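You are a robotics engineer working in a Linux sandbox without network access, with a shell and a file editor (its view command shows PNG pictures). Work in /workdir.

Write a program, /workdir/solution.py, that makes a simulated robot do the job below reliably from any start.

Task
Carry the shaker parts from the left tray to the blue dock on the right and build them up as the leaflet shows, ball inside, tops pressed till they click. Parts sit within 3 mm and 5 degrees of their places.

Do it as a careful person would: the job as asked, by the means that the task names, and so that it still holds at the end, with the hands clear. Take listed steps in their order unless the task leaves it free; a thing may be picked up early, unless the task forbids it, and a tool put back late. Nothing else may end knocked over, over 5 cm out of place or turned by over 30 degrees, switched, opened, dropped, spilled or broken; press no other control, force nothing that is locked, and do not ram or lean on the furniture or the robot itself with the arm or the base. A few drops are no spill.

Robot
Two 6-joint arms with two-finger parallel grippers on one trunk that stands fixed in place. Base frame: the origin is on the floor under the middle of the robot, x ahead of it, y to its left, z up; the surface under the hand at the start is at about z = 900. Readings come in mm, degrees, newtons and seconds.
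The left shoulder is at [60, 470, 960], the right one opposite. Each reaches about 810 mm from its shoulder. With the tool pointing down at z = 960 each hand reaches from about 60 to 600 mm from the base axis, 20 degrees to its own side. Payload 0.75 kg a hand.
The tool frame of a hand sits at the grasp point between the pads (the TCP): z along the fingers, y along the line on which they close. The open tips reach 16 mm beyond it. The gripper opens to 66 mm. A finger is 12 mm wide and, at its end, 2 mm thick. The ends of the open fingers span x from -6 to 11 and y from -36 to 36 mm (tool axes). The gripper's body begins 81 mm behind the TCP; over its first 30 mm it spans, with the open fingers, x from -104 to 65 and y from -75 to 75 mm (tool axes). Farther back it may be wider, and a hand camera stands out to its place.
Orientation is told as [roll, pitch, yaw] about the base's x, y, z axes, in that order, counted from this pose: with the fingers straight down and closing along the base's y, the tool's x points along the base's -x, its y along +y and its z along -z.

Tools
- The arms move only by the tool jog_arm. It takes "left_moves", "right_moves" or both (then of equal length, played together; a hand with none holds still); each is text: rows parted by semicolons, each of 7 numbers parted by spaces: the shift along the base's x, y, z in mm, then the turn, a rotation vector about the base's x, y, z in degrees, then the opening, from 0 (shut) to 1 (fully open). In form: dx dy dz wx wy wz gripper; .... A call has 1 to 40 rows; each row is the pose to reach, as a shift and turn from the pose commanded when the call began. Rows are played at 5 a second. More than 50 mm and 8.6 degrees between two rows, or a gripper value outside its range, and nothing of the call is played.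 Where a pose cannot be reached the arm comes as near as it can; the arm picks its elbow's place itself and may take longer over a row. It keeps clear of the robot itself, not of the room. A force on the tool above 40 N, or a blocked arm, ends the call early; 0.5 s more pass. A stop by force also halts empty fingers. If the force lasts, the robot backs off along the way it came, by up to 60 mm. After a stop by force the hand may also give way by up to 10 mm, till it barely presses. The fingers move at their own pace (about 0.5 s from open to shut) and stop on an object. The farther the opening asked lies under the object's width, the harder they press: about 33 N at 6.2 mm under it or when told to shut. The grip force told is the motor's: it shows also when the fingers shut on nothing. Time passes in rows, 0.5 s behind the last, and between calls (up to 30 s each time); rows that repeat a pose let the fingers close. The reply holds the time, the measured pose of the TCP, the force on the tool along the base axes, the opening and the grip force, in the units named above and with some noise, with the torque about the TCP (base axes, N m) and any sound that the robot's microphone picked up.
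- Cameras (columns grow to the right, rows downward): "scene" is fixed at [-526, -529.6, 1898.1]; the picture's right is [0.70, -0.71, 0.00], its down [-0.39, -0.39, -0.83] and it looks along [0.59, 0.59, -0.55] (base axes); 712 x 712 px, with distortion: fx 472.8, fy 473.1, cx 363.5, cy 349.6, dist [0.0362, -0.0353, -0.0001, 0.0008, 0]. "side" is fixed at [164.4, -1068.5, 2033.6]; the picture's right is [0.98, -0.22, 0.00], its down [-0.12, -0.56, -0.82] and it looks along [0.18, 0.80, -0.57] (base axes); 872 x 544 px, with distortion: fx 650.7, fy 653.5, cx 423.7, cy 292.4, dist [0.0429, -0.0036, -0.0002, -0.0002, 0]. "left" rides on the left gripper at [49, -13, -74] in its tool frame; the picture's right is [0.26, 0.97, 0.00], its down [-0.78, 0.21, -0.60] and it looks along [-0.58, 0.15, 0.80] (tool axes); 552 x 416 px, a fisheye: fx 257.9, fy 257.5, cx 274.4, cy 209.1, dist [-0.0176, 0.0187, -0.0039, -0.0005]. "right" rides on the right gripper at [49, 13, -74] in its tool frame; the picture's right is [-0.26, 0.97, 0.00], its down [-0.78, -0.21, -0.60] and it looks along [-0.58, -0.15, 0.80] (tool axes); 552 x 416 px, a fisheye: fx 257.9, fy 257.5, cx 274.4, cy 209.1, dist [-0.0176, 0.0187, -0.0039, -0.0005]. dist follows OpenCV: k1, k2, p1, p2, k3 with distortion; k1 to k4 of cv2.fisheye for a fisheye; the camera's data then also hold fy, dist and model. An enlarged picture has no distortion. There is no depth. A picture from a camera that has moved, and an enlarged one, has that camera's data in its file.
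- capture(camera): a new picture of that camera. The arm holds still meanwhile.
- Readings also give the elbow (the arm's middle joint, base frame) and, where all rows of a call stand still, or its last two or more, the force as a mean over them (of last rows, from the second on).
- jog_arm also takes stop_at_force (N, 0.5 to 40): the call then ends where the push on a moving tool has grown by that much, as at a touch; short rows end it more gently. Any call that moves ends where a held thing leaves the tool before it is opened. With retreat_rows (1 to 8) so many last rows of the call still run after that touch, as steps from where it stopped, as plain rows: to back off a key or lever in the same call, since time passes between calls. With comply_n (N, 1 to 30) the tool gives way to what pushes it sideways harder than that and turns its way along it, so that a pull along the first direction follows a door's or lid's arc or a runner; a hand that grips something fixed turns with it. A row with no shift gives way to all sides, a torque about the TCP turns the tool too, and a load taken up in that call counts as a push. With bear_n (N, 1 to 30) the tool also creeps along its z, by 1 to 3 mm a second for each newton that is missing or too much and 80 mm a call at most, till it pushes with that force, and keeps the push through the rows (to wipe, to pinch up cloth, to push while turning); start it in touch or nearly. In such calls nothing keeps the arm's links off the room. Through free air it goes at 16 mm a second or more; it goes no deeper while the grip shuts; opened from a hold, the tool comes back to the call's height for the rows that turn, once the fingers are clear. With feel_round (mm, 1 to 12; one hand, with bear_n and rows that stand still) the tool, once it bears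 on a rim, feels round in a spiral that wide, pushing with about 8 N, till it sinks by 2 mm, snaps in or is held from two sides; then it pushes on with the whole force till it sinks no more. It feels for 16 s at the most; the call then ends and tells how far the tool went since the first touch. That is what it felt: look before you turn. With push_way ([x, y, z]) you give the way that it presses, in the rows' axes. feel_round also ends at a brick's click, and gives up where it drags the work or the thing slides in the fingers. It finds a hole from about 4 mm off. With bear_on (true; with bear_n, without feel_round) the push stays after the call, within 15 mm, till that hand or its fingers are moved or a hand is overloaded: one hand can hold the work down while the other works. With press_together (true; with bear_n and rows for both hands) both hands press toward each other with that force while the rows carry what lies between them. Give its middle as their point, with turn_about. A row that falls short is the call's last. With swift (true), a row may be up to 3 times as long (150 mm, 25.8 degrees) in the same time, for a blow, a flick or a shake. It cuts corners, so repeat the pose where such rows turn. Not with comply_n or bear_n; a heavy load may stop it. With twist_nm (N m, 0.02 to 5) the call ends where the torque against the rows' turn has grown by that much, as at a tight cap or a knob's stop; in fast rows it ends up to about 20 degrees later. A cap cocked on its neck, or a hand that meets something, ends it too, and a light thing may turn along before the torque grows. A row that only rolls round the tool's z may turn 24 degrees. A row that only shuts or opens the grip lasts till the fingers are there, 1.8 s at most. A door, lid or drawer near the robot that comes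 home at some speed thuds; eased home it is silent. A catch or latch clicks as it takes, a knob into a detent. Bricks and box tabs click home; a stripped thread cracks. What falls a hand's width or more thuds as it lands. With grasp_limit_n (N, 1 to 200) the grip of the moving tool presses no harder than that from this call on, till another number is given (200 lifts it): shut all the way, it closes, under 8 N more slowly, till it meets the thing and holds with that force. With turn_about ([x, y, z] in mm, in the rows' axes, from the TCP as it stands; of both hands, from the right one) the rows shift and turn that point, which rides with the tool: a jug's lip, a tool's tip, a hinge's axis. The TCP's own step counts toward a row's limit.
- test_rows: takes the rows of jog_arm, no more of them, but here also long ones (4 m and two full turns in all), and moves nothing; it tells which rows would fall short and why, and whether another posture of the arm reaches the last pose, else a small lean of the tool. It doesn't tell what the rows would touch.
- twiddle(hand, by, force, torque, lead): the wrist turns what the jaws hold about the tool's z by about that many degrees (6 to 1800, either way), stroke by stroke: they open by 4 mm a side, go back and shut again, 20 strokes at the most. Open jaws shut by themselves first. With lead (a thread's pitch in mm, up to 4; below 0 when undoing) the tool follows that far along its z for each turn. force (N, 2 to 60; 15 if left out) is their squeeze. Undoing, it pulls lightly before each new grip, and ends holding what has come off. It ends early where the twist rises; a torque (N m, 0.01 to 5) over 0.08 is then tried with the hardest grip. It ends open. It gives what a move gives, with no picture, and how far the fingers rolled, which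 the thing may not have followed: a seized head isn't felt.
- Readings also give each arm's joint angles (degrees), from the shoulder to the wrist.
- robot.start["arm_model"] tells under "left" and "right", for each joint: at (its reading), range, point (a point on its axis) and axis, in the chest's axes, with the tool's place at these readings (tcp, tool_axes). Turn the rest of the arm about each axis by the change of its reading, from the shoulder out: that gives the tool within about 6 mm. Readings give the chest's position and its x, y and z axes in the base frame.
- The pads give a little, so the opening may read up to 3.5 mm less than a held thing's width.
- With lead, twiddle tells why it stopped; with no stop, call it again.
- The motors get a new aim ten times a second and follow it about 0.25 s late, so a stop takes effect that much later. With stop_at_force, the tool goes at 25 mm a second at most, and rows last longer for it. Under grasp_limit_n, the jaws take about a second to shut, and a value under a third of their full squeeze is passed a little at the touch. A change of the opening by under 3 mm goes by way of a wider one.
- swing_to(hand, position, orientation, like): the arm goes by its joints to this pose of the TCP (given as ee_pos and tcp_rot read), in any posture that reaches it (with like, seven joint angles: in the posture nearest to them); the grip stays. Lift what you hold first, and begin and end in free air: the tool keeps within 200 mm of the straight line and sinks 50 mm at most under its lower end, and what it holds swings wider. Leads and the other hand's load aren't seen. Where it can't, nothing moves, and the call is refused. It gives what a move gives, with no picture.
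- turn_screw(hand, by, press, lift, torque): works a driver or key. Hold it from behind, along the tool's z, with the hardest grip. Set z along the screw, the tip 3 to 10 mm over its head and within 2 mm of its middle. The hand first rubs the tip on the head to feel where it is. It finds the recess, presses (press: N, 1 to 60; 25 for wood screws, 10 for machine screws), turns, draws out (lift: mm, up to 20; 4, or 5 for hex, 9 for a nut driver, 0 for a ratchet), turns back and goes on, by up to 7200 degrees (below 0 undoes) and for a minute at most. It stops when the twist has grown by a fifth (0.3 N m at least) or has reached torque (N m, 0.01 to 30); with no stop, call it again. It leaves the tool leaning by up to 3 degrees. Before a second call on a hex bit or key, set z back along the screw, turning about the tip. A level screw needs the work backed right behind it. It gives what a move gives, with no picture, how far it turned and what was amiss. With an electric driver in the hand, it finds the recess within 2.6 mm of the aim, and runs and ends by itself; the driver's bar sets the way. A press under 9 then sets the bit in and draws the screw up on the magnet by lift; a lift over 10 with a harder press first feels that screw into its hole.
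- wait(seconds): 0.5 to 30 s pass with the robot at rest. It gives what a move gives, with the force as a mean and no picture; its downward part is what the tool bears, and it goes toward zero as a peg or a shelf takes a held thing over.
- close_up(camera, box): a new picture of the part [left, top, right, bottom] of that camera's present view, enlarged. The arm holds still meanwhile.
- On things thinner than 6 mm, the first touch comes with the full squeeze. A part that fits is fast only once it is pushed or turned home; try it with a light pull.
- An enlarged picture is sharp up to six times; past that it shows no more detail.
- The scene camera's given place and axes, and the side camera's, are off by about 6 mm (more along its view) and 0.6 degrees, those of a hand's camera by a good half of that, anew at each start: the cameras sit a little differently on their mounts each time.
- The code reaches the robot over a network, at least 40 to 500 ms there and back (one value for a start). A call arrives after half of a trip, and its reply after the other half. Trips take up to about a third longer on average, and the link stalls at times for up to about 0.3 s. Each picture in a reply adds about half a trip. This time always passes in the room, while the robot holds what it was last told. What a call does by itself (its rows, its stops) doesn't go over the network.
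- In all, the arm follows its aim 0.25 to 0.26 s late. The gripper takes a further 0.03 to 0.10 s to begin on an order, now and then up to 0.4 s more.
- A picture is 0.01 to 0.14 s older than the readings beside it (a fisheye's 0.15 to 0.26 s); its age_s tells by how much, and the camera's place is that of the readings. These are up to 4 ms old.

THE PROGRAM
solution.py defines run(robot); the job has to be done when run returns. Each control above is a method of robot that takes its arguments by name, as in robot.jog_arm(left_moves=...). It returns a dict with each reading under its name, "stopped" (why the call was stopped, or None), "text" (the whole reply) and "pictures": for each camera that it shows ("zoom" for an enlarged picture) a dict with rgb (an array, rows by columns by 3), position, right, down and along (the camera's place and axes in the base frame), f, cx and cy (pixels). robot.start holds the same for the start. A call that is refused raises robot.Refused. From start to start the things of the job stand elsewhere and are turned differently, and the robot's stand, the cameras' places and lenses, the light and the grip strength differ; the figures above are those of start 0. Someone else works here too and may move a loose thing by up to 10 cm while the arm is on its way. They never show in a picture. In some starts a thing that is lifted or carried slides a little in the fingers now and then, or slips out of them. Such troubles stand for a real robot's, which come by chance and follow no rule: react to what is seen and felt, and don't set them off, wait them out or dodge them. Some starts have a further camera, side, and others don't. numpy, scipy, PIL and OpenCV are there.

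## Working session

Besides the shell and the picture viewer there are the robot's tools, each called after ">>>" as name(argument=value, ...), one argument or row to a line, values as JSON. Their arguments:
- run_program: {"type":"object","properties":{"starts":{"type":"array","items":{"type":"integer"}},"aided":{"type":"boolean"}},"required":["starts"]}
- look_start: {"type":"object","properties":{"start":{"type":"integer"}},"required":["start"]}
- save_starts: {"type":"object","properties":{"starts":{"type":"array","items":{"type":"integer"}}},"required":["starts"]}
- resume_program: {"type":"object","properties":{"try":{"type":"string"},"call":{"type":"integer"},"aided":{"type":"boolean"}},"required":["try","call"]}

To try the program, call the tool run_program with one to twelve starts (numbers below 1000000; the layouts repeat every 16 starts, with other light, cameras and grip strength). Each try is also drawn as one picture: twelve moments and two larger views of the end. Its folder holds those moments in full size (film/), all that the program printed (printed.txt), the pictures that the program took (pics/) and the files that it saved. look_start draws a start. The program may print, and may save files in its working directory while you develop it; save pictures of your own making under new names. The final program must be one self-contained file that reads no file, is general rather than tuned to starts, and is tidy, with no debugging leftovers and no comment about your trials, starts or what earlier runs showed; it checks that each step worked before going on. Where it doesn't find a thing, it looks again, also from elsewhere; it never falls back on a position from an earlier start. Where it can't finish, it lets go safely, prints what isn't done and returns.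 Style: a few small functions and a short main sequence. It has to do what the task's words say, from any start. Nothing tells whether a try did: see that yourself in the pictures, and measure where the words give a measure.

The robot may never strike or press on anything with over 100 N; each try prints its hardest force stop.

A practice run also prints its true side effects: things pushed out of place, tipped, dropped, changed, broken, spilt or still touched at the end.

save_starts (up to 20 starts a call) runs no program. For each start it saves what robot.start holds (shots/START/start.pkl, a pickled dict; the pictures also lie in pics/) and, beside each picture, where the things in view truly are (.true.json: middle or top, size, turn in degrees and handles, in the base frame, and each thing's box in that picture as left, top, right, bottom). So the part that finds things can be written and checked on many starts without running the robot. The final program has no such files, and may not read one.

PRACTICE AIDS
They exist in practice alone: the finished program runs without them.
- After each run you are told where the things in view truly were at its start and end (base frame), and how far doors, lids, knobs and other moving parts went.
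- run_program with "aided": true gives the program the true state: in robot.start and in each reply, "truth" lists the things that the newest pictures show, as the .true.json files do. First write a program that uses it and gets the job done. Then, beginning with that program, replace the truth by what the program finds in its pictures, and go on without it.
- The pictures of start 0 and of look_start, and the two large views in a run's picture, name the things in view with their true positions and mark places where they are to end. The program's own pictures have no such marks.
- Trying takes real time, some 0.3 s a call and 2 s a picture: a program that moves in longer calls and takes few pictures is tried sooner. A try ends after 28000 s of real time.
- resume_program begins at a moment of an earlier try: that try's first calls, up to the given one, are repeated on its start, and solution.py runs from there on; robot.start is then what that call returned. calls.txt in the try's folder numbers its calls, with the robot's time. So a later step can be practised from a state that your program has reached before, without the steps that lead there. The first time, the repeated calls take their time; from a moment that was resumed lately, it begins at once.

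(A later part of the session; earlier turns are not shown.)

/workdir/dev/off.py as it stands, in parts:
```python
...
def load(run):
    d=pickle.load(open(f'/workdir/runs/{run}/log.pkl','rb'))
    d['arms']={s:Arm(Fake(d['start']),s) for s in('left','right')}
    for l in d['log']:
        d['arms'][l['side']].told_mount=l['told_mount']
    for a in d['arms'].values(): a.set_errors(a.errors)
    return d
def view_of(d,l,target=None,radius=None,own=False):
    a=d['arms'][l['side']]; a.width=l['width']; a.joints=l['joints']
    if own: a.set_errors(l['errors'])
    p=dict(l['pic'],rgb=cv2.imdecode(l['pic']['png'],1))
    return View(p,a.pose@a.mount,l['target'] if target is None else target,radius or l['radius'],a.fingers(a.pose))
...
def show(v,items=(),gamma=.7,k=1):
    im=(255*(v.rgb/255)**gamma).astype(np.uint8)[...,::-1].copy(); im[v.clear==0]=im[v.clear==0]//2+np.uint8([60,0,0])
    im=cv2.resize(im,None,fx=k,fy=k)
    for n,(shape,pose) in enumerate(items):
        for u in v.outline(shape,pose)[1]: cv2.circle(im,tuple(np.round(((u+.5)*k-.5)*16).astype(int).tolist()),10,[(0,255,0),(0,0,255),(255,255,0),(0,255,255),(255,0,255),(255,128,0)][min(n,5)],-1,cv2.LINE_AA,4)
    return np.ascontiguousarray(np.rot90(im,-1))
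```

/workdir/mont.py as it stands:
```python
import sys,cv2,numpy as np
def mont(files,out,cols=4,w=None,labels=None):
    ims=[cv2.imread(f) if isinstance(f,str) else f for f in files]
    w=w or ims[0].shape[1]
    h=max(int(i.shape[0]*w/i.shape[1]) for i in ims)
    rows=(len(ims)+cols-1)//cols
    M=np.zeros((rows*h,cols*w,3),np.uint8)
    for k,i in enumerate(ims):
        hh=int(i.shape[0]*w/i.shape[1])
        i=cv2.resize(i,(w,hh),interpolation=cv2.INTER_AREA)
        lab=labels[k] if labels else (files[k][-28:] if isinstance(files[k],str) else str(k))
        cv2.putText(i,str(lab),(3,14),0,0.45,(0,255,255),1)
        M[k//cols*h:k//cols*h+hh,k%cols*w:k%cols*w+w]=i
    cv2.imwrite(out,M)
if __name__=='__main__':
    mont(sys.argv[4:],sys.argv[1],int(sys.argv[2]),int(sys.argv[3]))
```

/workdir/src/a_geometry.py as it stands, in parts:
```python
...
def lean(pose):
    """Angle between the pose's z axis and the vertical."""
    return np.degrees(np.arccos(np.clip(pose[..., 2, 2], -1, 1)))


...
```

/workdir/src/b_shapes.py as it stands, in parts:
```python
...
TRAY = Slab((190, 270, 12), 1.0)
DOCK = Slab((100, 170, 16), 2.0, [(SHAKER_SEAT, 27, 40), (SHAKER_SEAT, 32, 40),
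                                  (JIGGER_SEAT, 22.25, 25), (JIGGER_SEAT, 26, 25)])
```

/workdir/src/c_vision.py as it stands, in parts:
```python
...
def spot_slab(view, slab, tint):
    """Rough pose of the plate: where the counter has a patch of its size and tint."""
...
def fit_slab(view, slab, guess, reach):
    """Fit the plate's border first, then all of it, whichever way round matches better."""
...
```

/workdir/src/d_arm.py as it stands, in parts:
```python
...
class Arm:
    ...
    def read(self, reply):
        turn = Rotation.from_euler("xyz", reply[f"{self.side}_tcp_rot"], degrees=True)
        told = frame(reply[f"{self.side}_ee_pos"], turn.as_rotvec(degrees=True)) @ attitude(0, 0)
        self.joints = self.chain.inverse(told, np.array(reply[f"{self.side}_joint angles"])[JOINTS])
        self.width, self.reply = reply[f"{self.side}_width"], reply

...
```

View /workdir/v/a.png

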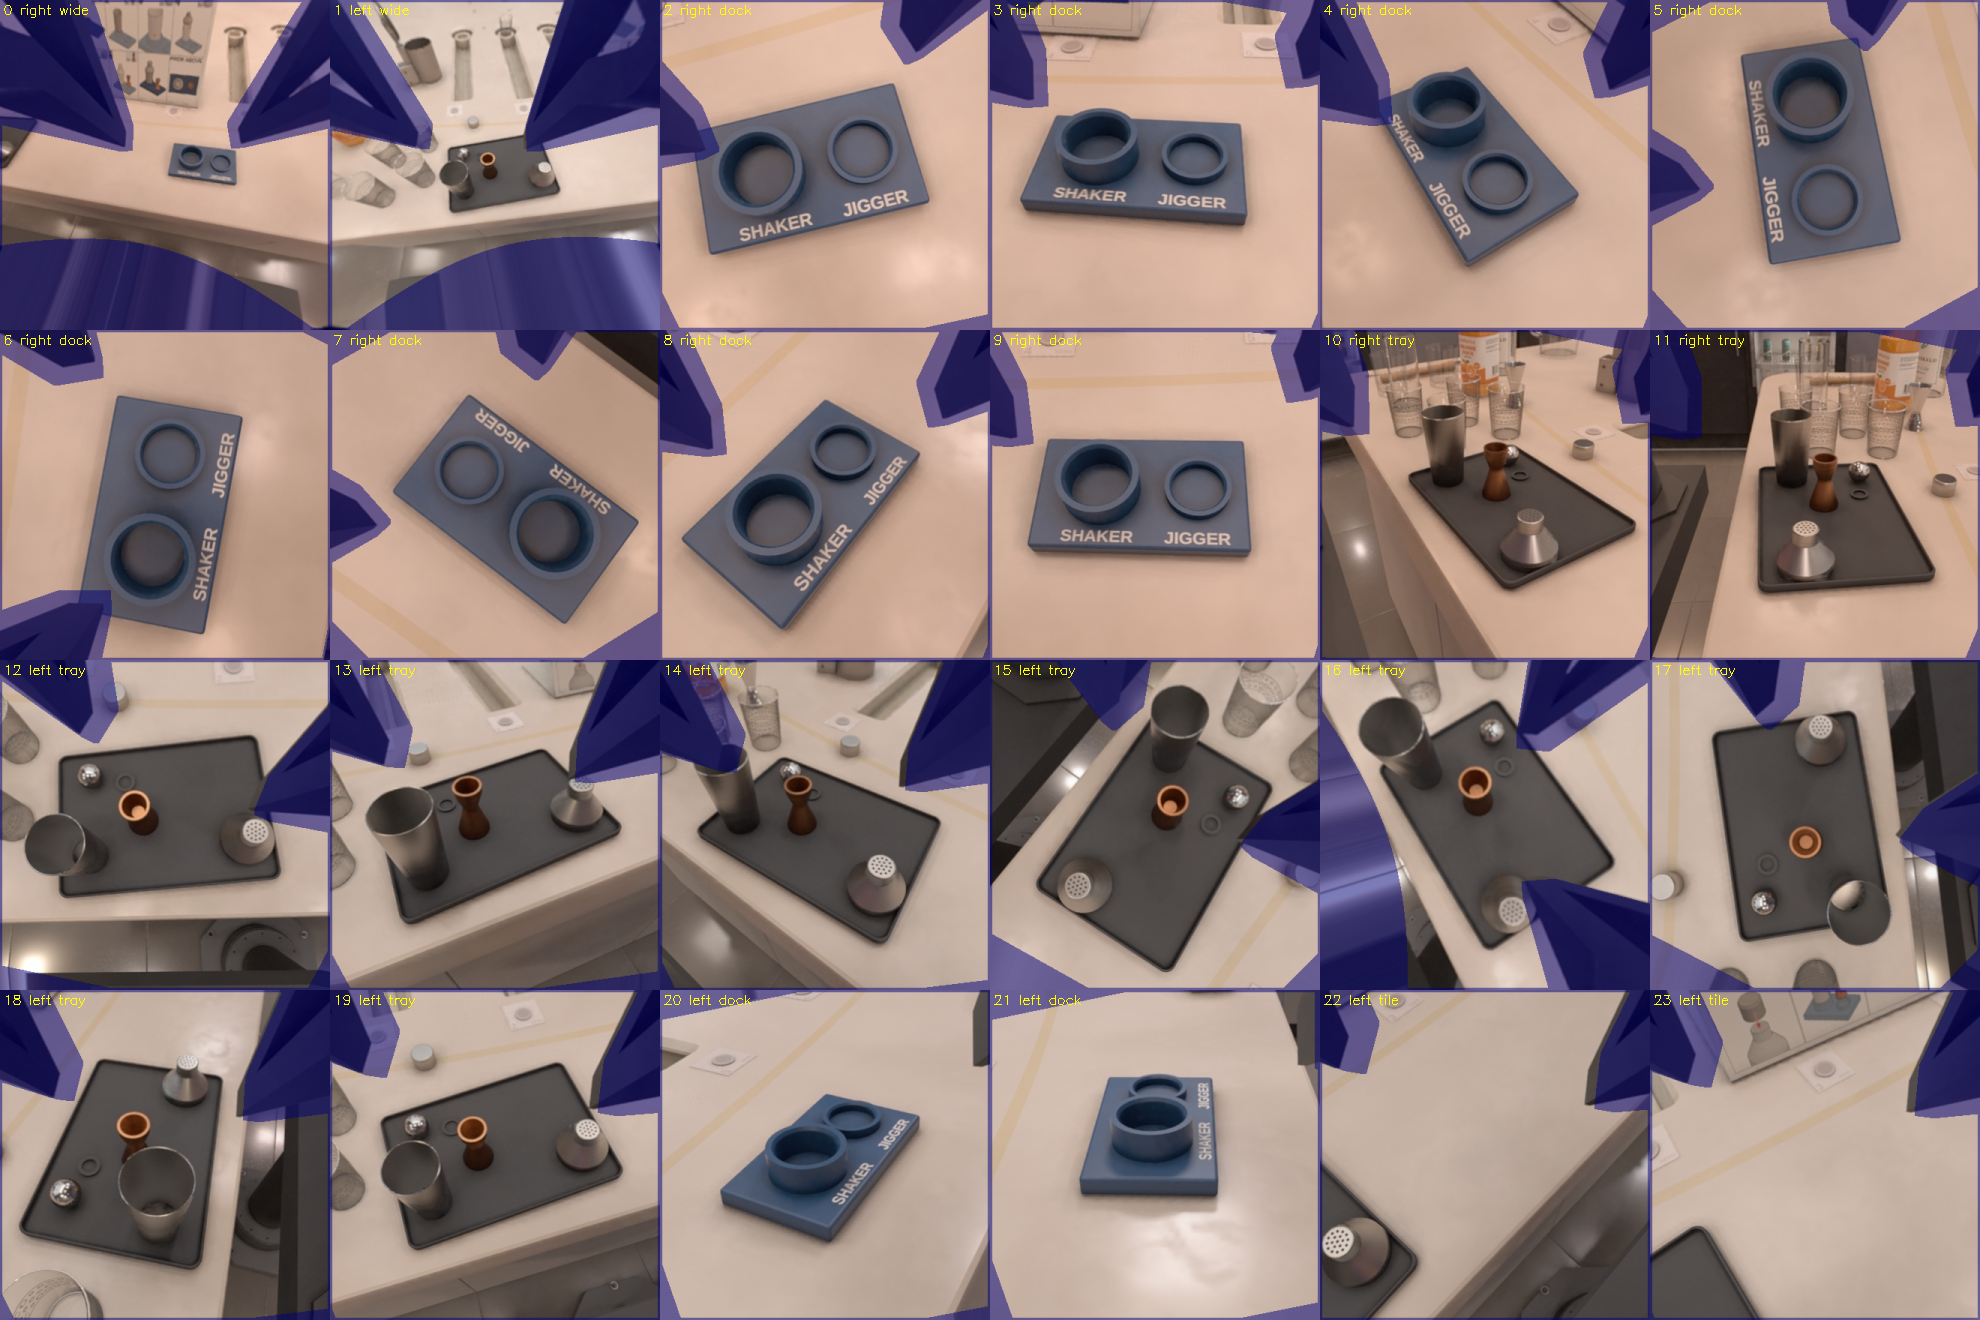

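View /workdir/v/b.png

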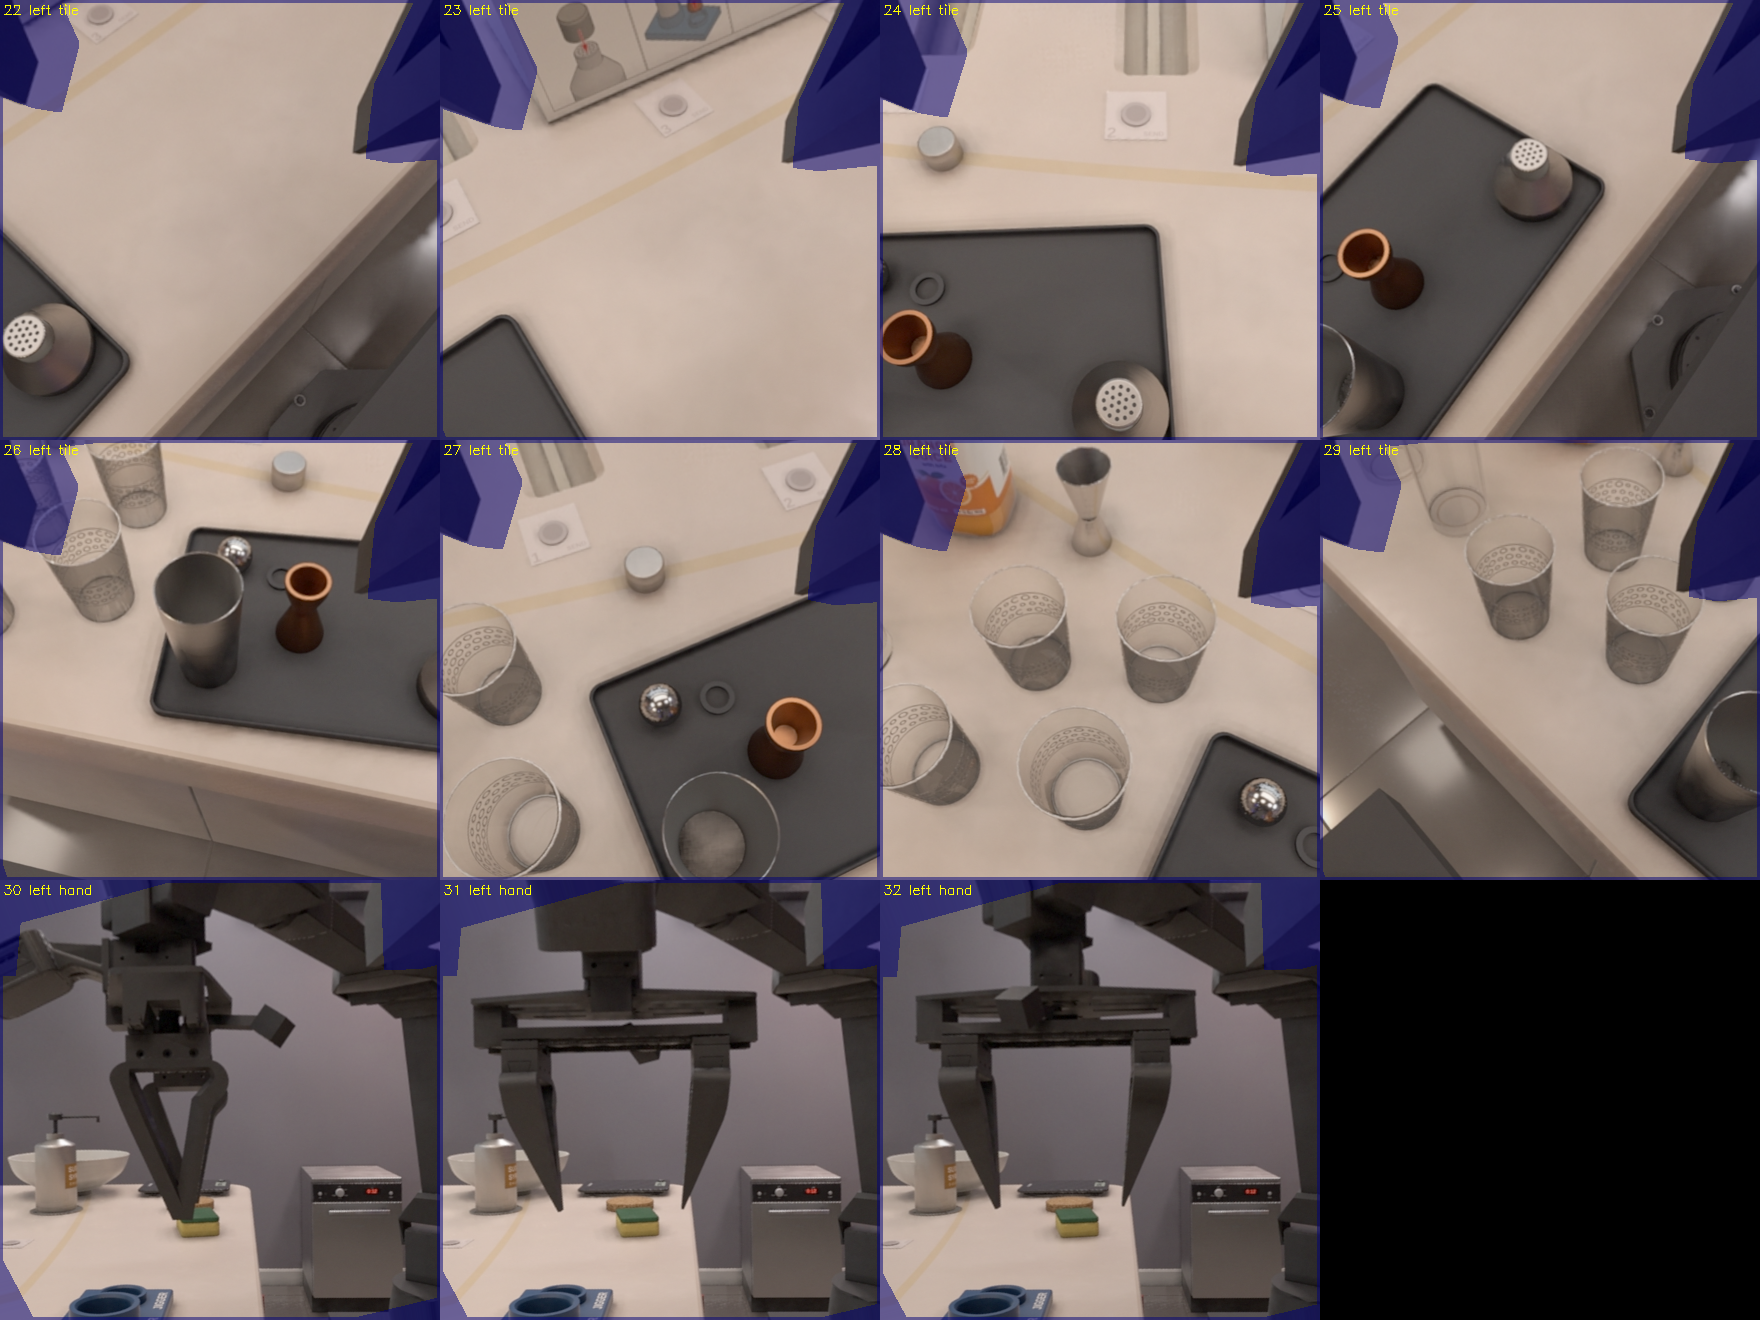

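>>> run_program(
  starts=[1,2,3,5,7,13],
  aided=true,
)

```text
start 1: the program ran to its end; ended at 140 s after 100 calls; force stops 0; side effects: none; picture: runs/010_start1/film.png
truly, at the start (base frame, mm): shaker tin middle [588.0, 390.0, 953.0], turned 57.0 degrees; chilling ball middle [487.0, 454.0, 920.0], turned 18.0 degrees; copper jigger middle [537.0, 42.0, 935.0], turned 157.0 degrees; strainer top middle [447.0, 254.0, 930.0], turned -135.0 degrees; shaker cap middle [376.0, 454.0, 915.0], turned 140.0 degrees; drying tray middle [447.0, 341.0, 906.0], turned -90.0 degrees; plastic cup middle [450.0, 560.0, 944.0], turned -90.0 degrees; shaker dock middle [470.0, -320.0, 920.0], turned -90.0 degrees; plastic cup middle [560.0, 560.0, 944.0], turned 10.0 degrees; plastic cup middle [410.0, 660.0, 944.0], turned 60.0 degrees; lane two send button middle [671.0, 252.0, 902.0], slid to -0.0 (shut 0.0, open 2.0); sponge middle [420.0, -760.0, 916.0]; plastic cup middle [520.0, 650.0, 944.0], turned -40.0 degrees; lane one send button middle [700.0, 487.0, 902.0], slid to -0.0 (shut 0.0, open 2.0)
truly, at the end (base frame, mm): shaker tin middle [588.0, 390.0, 953.0], turned 57.0 degrees; chilling ball middle [487.0, 454.0, 920.0], turned 18.0 degrees; copper jigger middle [537.0, 42.0, 935.0], turned 157.0 degrees; strainer top middle [447.0, 254.0, 930.0], turned -135.0 degrees; shaker cap middle [376.0, 454.0, 915.0], turned 140.0 degrees; plastic cup middle [450.0, 560.0, 944.0], turned -90.0 degrees; plastic cup middle [410.0, 660.0, 944.0], turned 60.0 degrees; plastic cup middle [520.0, 650.0, 944.0], turned -40.0 degrees; plastic cup middle [560.0, 560.0, 944.0], turned 10.0 degrees; drying tray middle [447.0, 341.0,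 906.0], turned -90.0 degrees; shaker dock middle [470.0, -320.0, 920.0], turned -90.0 degrees; tall glass middle [450.0, 790.0, 975.0], turned -90.0 degrees; lid middle [630.0, 800.0, 1129.0], turned -70.0 degrees; jigger middle [650.0, 680.0, 944.0], turned -90.0 degrees
truly, parts that move: lane two send button slides from 0 (shut) to 2 (open) mm: -0 at the start, -0 to -0 on the way, -0 at the end; lane one send button slides from 0 (shut) to 2 (open) mm: -0 at the start, -0 to -0 on the way, -0 at the end; lane four send button slides from 0 (shut) to 2 (open) mm: -0 at the start, -0 to -0 on the way, -0 at the end; lane five send button slides from 0 (shut) to 2 (open) mm: -0 at the start, -0 to -0 on the way, -0 at the end; lane three send button slides from 0 (shut) to 2 (open) mm: -0 at the start, -0 to -0 on the way, -0 at the end; lane six send button slides from 0 (shut) to 2 (open) mm: -0 at the start, -0 to -0 on the way, -0 at the end

start 2: the program ran to its end; ended at 188 s after 100 calls; force stops 0; side effects: none; picture: runs/010_start2/film.png
truly, at the start (base frame, mm): shaker tin middle [421.0, 320.0, 957.0], turned -156.0 degrees; chilling ball middle [514.0, 359.0, 916.0], turned 33.0 degrees; copper jigger middle [301.0, 334.0, 939.0], turned 41.0 degrees; strainer top middle [407.0, 167.0, 926.0], turned 40.0 degrees; shaker cap middle [240.0, 415.0, 911.0], turned -57.0 degrees; plastic cup middle [350.0, 610.0, 944.0], turned -90.0 degrees; drying tray middle [355.0, 385.0, 906.0], turned -90.0 degrees; plastic cup middle [460.0, 610.0, 944.0], turned 10.0 degrees; plastic cup middle [310.0, 710.0, 944.0], turned 60.0 degrees; plastic cup middle [420.0, 700.0, 944.0], turned -40.0 degrees; shaker dock middle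 [370.0, -270.0, 920.0], turned -90.0 degrees; sponge middle [320.0, -710.0, 916.0]; lane one send button middle [600.0, 537.0, 902.0], slid to -0.0 (shut 0.0, open 2.0); lane two send button middle [571.0, 302.0, 902.0], slid to -0.0 (shut 0.0, open 2.0); jigger middle [550.0, 730.0, 944.0], turned -90.0 degrees; lane five send button middle [579.0, -394.0, 902.0], slid to -0.0 (shut 0.0, open 2.0)
truly, at the end (base frame, mm): shaker tin middle [421.0, 320.0, 957.0], turned -156.0 degrees; chilling ball middle [514.0, 359.0, 916.0], turned 33.0 degrees; copper jigger middle [301.0, 334.0, 939.0], turned 41.0 degrees; strainer top middle [407.0, 167.0, 926.0], turned 40.0 degrees; shaker cap middle [240.0, 415.0, 911.0], turned -57.0 degrees; plastic cup middle [350.0, 610.0, 944.0], turned -90.0 degrees; plastic cup middle [310.0, 710.0, 944.0], turned 60.0 degrees; plastic cup middle [460.0, 610.0, 944.0], turned 10.0 degrees; drying tray middle [355.0, 385.0, 906.0], turned -90.0 degrees; shaker dock middle [370.0, -270.0, 920.0], turned -90.0 degrees; plastic cup middle [420.0, 700.0, 944.0], turned -40.0 degrees; sponge middle [320.0, -710.0, 916.0]; tall glass middle [350.0, 840.0, 975.0], turned -90.0 degrees; lid middle [530.0, 850.0, 1129.0], turned -70.0 degrees; lane five send button middle [579.0, -394.0, 902.0], slid to -0.0 (shut 0.0, open 2.0)
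truly, parts that move: lane one send button slides from 0 (shut) to 2 (open) mm: -0 at the start, -0 to -0 on the way, -0 at the end; lane two send button slides from 0 (shut) to 2 (open) mm: -0 at the start, -0 to -0 on the way, -0 at the end; lane five send button slides from 0 (shut) to 2 (open) mm: -0 at the start, -0 to -0 on the way, -0 at the end; lane four send button slides from 0 (shut) to 2 (open) mm: -0 at the start, -0 to -0 on the way, -0 at the end; lane three send button slides from 0 (shut) to 2 (open) mm: -0 at the start, -0 to -0 on the way, -0 at the end; lane six send button slides from 0 (shut) to 2 (open) mm: -0 at the start, -0 to -0 on the way, -0 at the end

start 3: the program ran to its end; ended at 144 s after 100 calls; force stops 0; side effects: none; picture: runs/010_start3/film.png
truly, at the start (base frame, mm): shaker tin middle [252.0, 371.0, 953.0], turned -40.0 degrees; chilling ball middle [361.0, 292.0, 920.0], turned -59.0 degrees; copper jigger middle [431.0, -7.0, 935.0], turned 92.0 degrees; strainer top middle [288.0, 87.0, 930.0], turned -110.0 degrees; shaker cap middle [362.0, 66.0, 915.0], turned -100.0 degrees; drying tray middle [341.0, 177.0, 906.0], turned -89.0 degrees; plastic cup middle [350.0, 410.0, 944.0], turned -90.0 degrees; plastic cup middle [460.0, 410.0, 944.0], turned 10.0 degrees; lane two send button middle [571.0, 102.0, 902.0], slid to -0.0 (shut 0.0, open 2.0); lane three send button middle [557.0, -130.0, 902.0], slid to -0.0 (shut 0.0, open 2.0); plastic cup middle [310.0, 510.0, 944.0], turned 60.0 degrees; plastic cup middle [420.0, 500.0, 944.0], turned -40.0 degrees; lane one send button middle [600.0, 337.0, 902.0], slid to -0.0 (shut 0.0, open 2.0); shaker dock middle [370.0, -470.0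, 920.0], turned -90.0 degrees; lane four send button middle [561.0, -361.0, 902.0], slid to -0.0 (shut 0.0, open 2.0)
truly, at the end (base frame, mm): shaker tin middle [252.0, 371.0, 953.0], turned -40.0 degrees; chilling ball middle [361.0, 292.0, 920.0], turned -59.0 degrees; copper jigger middle [431.0, -7.0, 935.0], turned 92.0 degrees; strainer top middle [288.0, 87.0, 930.0], turned -110.0 degrees; shaker cap middle [362.0, 66.0, 915.0], turned -100.0 degrees; shaker dock middle [370.0, -470.0, 920.0], turned -90.0 degrees; plastic cup middle [350.0, 410.0, 944.0], turned -90.0 degrees; plastic cup middle [310.0, 510.0, 944.0], turned 60.0 degrees; plastic cup middle [420.0, 500.0, 944.0], turned -40.0 degrees; plastic cup middle [460.0, 410.0, 944.0], turned 10.0 degrees; tall glass middle [350.0, 640.0, 975.0], turned -90.0 degrees; drying tray middle [341.0, 177.0, 906.0], turned -89.0 degrees; lane four send button middle [561.0, -361.0, 902.0], slid to -0.0 (shut 0.0, open 2.0); lid middle [530.0, 650.0, 1129.0], turned -70.0 degrees
truly, parts that move: lane two send button slides from 0 (shut) to 2 (open) mm: -0 at the start, -0 to -0 on the way, -0 at the end; lane three send button slides from 0 (shut) to 2 (open) mm: -0 at the start, -0 to -0 on the way, -0 at the end; lane one send button slides from 0 (shut) to 2 (open) mm: -0 at the start, -0 to -0 on the way, -0 at the end; lane four send button slides from 0 (shut) to 2 (open) mm: -0 at the start, -0 to -0 on the way, -0 at the end; lane five send button slides from 0 (shut) to 2 (open) mm: -0 at the start, -0 to -0 on the way, -0 at the end

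start 5: the program ran to its end; ended at 142 s after 100 calls; force stops 0; side effects: none; picture: runs/010_start5/film.png
truly, at the start (base frame, mm): shaker tin middle [433.0, 377.0, 957.0], turned -18.0 degrees; chilling ball middle [557.0, 342.0, 916.0], turned 44.0 degrees; copper jigger middle [550.0, 192.0, 935.0], turned 174.0 degrees; strainer top middle [365.0, 181.0, 930.0], turned -89.0 degrees; shaker cap middle [406.0, 249.0, 915.0], turned -11.0 degrees; drying tray middle [398.0, 272.0, 906.0], turned -89.0 degrees; shaker dock middle [420.0, -370.0, 920.0], turned -90.0 degrees; plastic cup middle [400.0, 510.0, 944.0], turned -90.0 degrees; lane five send button middle [629.0, -494.0, 902.0], slid to -0.0 (shut 0.0, open 2.0); sponge middle [370.0, -810.0, 916.0]; lane two send button middle [621.0, 202.0, 902.0], slid to -0.0 (shut 0.0, open 2.0); plastic cup middle [510.0, 510.0, 944.0], turned 10.0 degrees
truly, at the end (base frame, mm): shaker tin middle [433.0, 377.0, 957.0], turned -18.0 degrees; chilling ball middle [557.0, 342.0, 916.0], turned 44.0 degrees; copper jigger middle [550.0, 192.0, 935.0], turned 174.0 degrees; strainer top middle [365.0, 181.0, 930.0], turned -89.0 degrees; shaker cap middle [406.0, 249.0, 915.0], turned -11.0 degrees; plastic cup middle [400.0, 510.0, 944.0], turned -90.0 degrees; plastic cup middle [360.0, 610.0, 944.0], turned 60.0 degrees; shaker dock middle [420.0, -370.0, 920.0], turned -90.0 degrees; plastic cup middle [510.0, 510.0, 944.0], turned 10.0 degrees; drying tray middle [398.0, 272.0, 906.0], turned -89.0 degrees; plastic cup middle [470.0, 600.0, 944.0], turned -40.0 degrees; tall glass middle [400.0, 740.0, 975.0], turned -90.0 degrees
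truly, parts that move: lane five send button slides from 0 (shut) to 2 (open) mm: -0 at the start, -0 to -0 on the way, -0 at the end; lane two send button slides from 0 (shut) to 2 (open) mm: -0 at the start, -0 to -0 on the way, -0 at the end; lane four send button slides from 0 (shut) to 2 (open) mm: -0 at the start, -0 to -0 on the way, -0 at the end; lane three send button slides from 0 (shut) to 2 (open) mm: -0 at the start, -0 to -0 on the way, -0 at the end; lane one send button slides from 0 (shut) to 2 (open) mm: -0 at the start, -0 to -0 on the way, -0 at the end

start 7: the program ran to its end; ended at 173 s after 101 calls; force stops 0; side effects: none; picture: runs/010_start7/film.png
truly, at the start (base frame, mm): shaker tin middle [442.0, 135.0, 957.0], turned 178.0 degrees; chilling ball middle [566.0, 285.0, 916.0], turned -116.0 degrees; copper jigger middle [379.0, 320.0, 939.0], turned -178.0 degrees; strainer top middle [355.0, 150.0, 930.0], turned -91.0 degrees; shaker cap middle [532.0, 179.0, 911.0], turned 161.0 degrees; drying tray middle [392.0, 240.0, 906.0], turned -91.0 degrees; shaker dock middle [420.0, -420.0, 920.0], turned -90.0 degrees; plastic cup middle [400.0, 460.0, 944.0], turned -90.0 degrees; plastic cup middle [510.0, 460.0, 944.0], turned 10.0 degrees; plastic cup middle [360.0, 560.0, 944.0], turned 60.0 degrees; lane two send button middle [621.0, 152.0, 902.0], slid to -0.0 (shut 0.0, open 2.0); lane five send button middle [629.0, -544.0, 902.0], slid to -0.0 (shut 0.0, open 2.0); plastic cup middle [470.0, 550.0, 944.0], turned -40.0 degrees; lane four send button middle [611.0, -311.0, 902.0], slid to -0.0 (shut 0.0, open 2.0)
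truly, at the end (base frame, mm): shaker tin middle [442.0, 135.0, 957.0], turned 178.0 degrees; chilling ball middle [566.0, 285.0, 916.0], turned -116.0 degrees; copper jigger middle [379.0, 320.0, 939.0], turned -178.0 degrees; strainer top middle [355.0, 150.0, 930.0], turned -91.0 degrees; shaker cap middle [532.0, 179.0, 911.0], turned 161.0 degrees; plastic cup middle [400.0, 460.0, 944.0], turned -90.0 degrees; plastic cup middle [360.0, 560.0, 944.0], turned 60.0 degrees; shaker dock middle [420.0, -420.0, 920.0], turned -90.0 degrees; plastic cup middle [470.0, 550.0, 944.0], turned -40.0 degrees; plastic cup middle [510.0, 460.0, 944.0], turned 10.0 degrees; drying tray middle [392.0, 240.0, 906.0], turned -91.0 degrees; tall glass middle [400.0, 690.0, 975.0], turned -90.0 degrees; lid middle [580.0, 700.0, 1129.0], turned -70.0 degrees
truly, parts that move: lane two send button slides from 0 (shut) to 2 (open) mm: -0 at the start, -0 to -0 on the way, -0 at the end; lane five send button slides from 0 (shut) to 2 (open) mm: -0 at the start, -0 to -0 on the way, -0 at the end; lane four send button slides from 0 (shut) to 2 (open) mm: -0 at the start, -0 to -0 on the way, -0 at the end; lane three send button slides from 0 (shut) to 2 (open) mm: -0 at the start, -0 to -0 on the way, -0 at the end; lane one send button slides from 0 (shut) to 2 (open) mm: -0 at the start, -0 to -0 on the way, -0 at the end

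start 13: the program ran to its end; ended at 152 s after 101 calls; force stops 0; side effects: none; picture: runs/010_start13/film.png
truly, at the start (base frame, mm): shaker tin middle [519.0, 508.0, 953.0], turned 141.0 degrees; chilling ball middle [344.0, 567.0, 916.0], turned 13.0 degrees; copper jigger middle [362.0, 400.0, 939.0], turned -82.0 degrees; strainer top middle [380.0, 249.0, 930.0], turned -70.0 degrees; shaker cap middle [361.0, 338.0, 915.0], turned -59.0 degrees; drying tray middle [383.0, 346.0, 906.0], turned -70.0 degrees; plastic cup middle [350.0, 611.0, 944.0], turned -90.0 degrees; shaker dock middle [370.0, -270.0, 920.0], turned -90.0 degrees; plastic cup middle [460.0, 610.0, 944.0], turned 10.0 degrees; sponge middle [320.0, -710.0, 916.0]; plastic cup middle [310.0, 710.0, 944.0], turned 60.0 degrees; plastic cup middle [420.0, 700.0, 944.0], turned -40.0 degrees; lane five send button middle [579.0, -394.0, 902.0], slid to -0.0 (shut 0.0, open 2.0); lane two send button middle [571.0, 302.0, 902.0], slid to -0.0 (shut 0.0, open 2.0); lane one send button middle [600.0, 537.0, 902.0], slid to -0.0 (shut 0.0, open 2.0); lane six send button middle [613.0, -627.0, 902.0], slid to -0.0 (shut 0.0, open 2.0)
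truly, at the end (base frame, mm): shaker tin middle [519.0, 508.0, 953.0], turned 141.0 degrees; chilling ball middle [344.0, 567.0, 916.0], turned 13.0 degrees; copper jigger middle [362.0, 400.0, 939.0], turned -82.0 degrees; strainer top middle [380.0, 249.0, 930.0], turned -70.0 degrees; shaker cap middle [361.0, 338.0, 915.0], turned -59.0 degrees; plastic cup middle [350.0, 611.0, 944.0], turned -90.0 degrees; plastic cup middle [310.0, 710.0, 944.0], turned 60.0 degrees; shaker dock middle [370.0, -270.0, 920.0], turned -90.0 degrees; plastic cup middle [460.0, 610.0, 944.0], turned 10.0 degrees; drying tray middle [383.0, 346.0, 906.0], turned -70.0 degrees; plastic cup middle [420.0, 700.0, 944.0], turned -40.0 degrees; sponge middle [320.0, -710.0, 916.0]; tall glass middle [350.0, 840.0, 975.0], turned -90.0 degrees; lane five send button middle [579.0, -394.0, 902.0], slid to -0.0 (shut 0.0, open 2.0)
truly, parts that move: lane five send button slides from 0 (shut) to 2 (open) mm: -0 at the start, -0 to -0 on the way, -0 at the end; lane two send button slides from 0 (shut) to 2 (open) mm: -0 at the start, -0 to -0 on the way, -0 at the end; lane one send button slides from 0 (shut) to 2 (open) mm: -0 at the start, -0 to -0 on the way, -0 at the end; lane six send button slides from 0 (shut) to 2 (open) mm: -0 at the start, -0 to -0 on the way, -0 at the end; lane four send button slides from 0 (shut) to 2 (open) mm: -0 at the start, -0 to -0 on the way, -0 at the end; lane three send button slides from 0 (shut) to 2 (open) mm: -0 at the start, -0 to -0 on the way, -0 at the end
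```

```bash
cd /workdir && rm -f v/*.png; cat > dev/t.py <<'E'
exec(open('/workdir/dev/off.py').read())
import time
OBS={}
for run in ['009_start0']+[f'010_start{s}' for s in (1,2,3,5,7,13)]:
    d=load(run); ims=[]; labs=[]; obs=[]; t0=time.time()
    for i,l in enumerate(d['log']):
        if l['tag'] not in('dock','tray'): continue
        slab,tint=(DOCK,blueness) if l['tag']=='dock' else (TRAY,darkness)
        v=view_of(d,l); g=spot_slab(v,slab,tint)
        if g is None: print(run,i,'none'); ims.append(show(v)); labs.append(f'{i} none'); continue
        s=fit_slab(v,slab,g,20)
        ims.append(show(v,[(slab,s.pose),(slab,g)])); labs.append(f'{i} {s.match:.2f} lean {lean(s.pose):.1f}')
        obs.append(dict(i=i,side=l['side'],tag=l['tag'],joints=l['joints'],pose=s.pose,camera=v.camera,match=s.match,C=s.certainty))
    print(run,' '.join(f"{o['match']:.2f}" for o in obs),time.time()-t0)
    mont(ims,f'v/{run}.png',5,390,labs); OBS[run]=obs
pickle.dump(OBS,open('dev/obs.pkl','wb'))
E
python dev/t.py
```

```text
009_start0 1.00 0.96 0.87 1.00 1.00 1.00 0.65 0.99 0.94 0.93 0.90 0.82 0.94 0.90 0.90 0.90 0.94 0.91 0.92 0.58 3.043341636657715
010_start1 0.99 0.94 0.93 1.00 1.00 1.00 0.73 0.98 0.95 0.96 1.00 0.97 0.95 0.98 0.99 1.00 0.97 1.00 0.88 0.88 3.0165977478027344
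010_start2 1.00 0.60 0.71 0.99 0.99 1.00 0.93 0.67 0.51 0.84 0.94 0.93 0.96 0.92 0.92 0.94 0.94 0.97 0.88 0.91 2.9476311206817627
010_start3 0.86 0.95 0.64 1.00 1.00 1.00 0.79 0.99 0.97 0.98 0.99 0.96 0.99 1.00 0.95 0.99 0.94 0.99 0.82 0.67 2.9994313716888428
010_start5 0.91 0.93 0.78 1.00 1.00 1.00 0.89 0.99 0.93 0.95 0.91 0.92 0.95 0.94 0.89 0.92 0.90 0.94 0.85 0.58 2.950852394104004
010_start7 0.99 0.95 0.82 1.00 1.00 1.00 0.84 0.97 0.59 0.84 0.95 0.97 0.93 0.95 0.99 0.95 0.94 0.96 0.86 0.86 2.9418792724609375
010_start13 0.87 0.93 0.70 1.00 1.00 1.00 0.97 0.66 0.98 0.97 1.00 0.99 1.00 1.00 1.00 1.00 0.98 1.00 0.86 0.90 2.981837034225464
```

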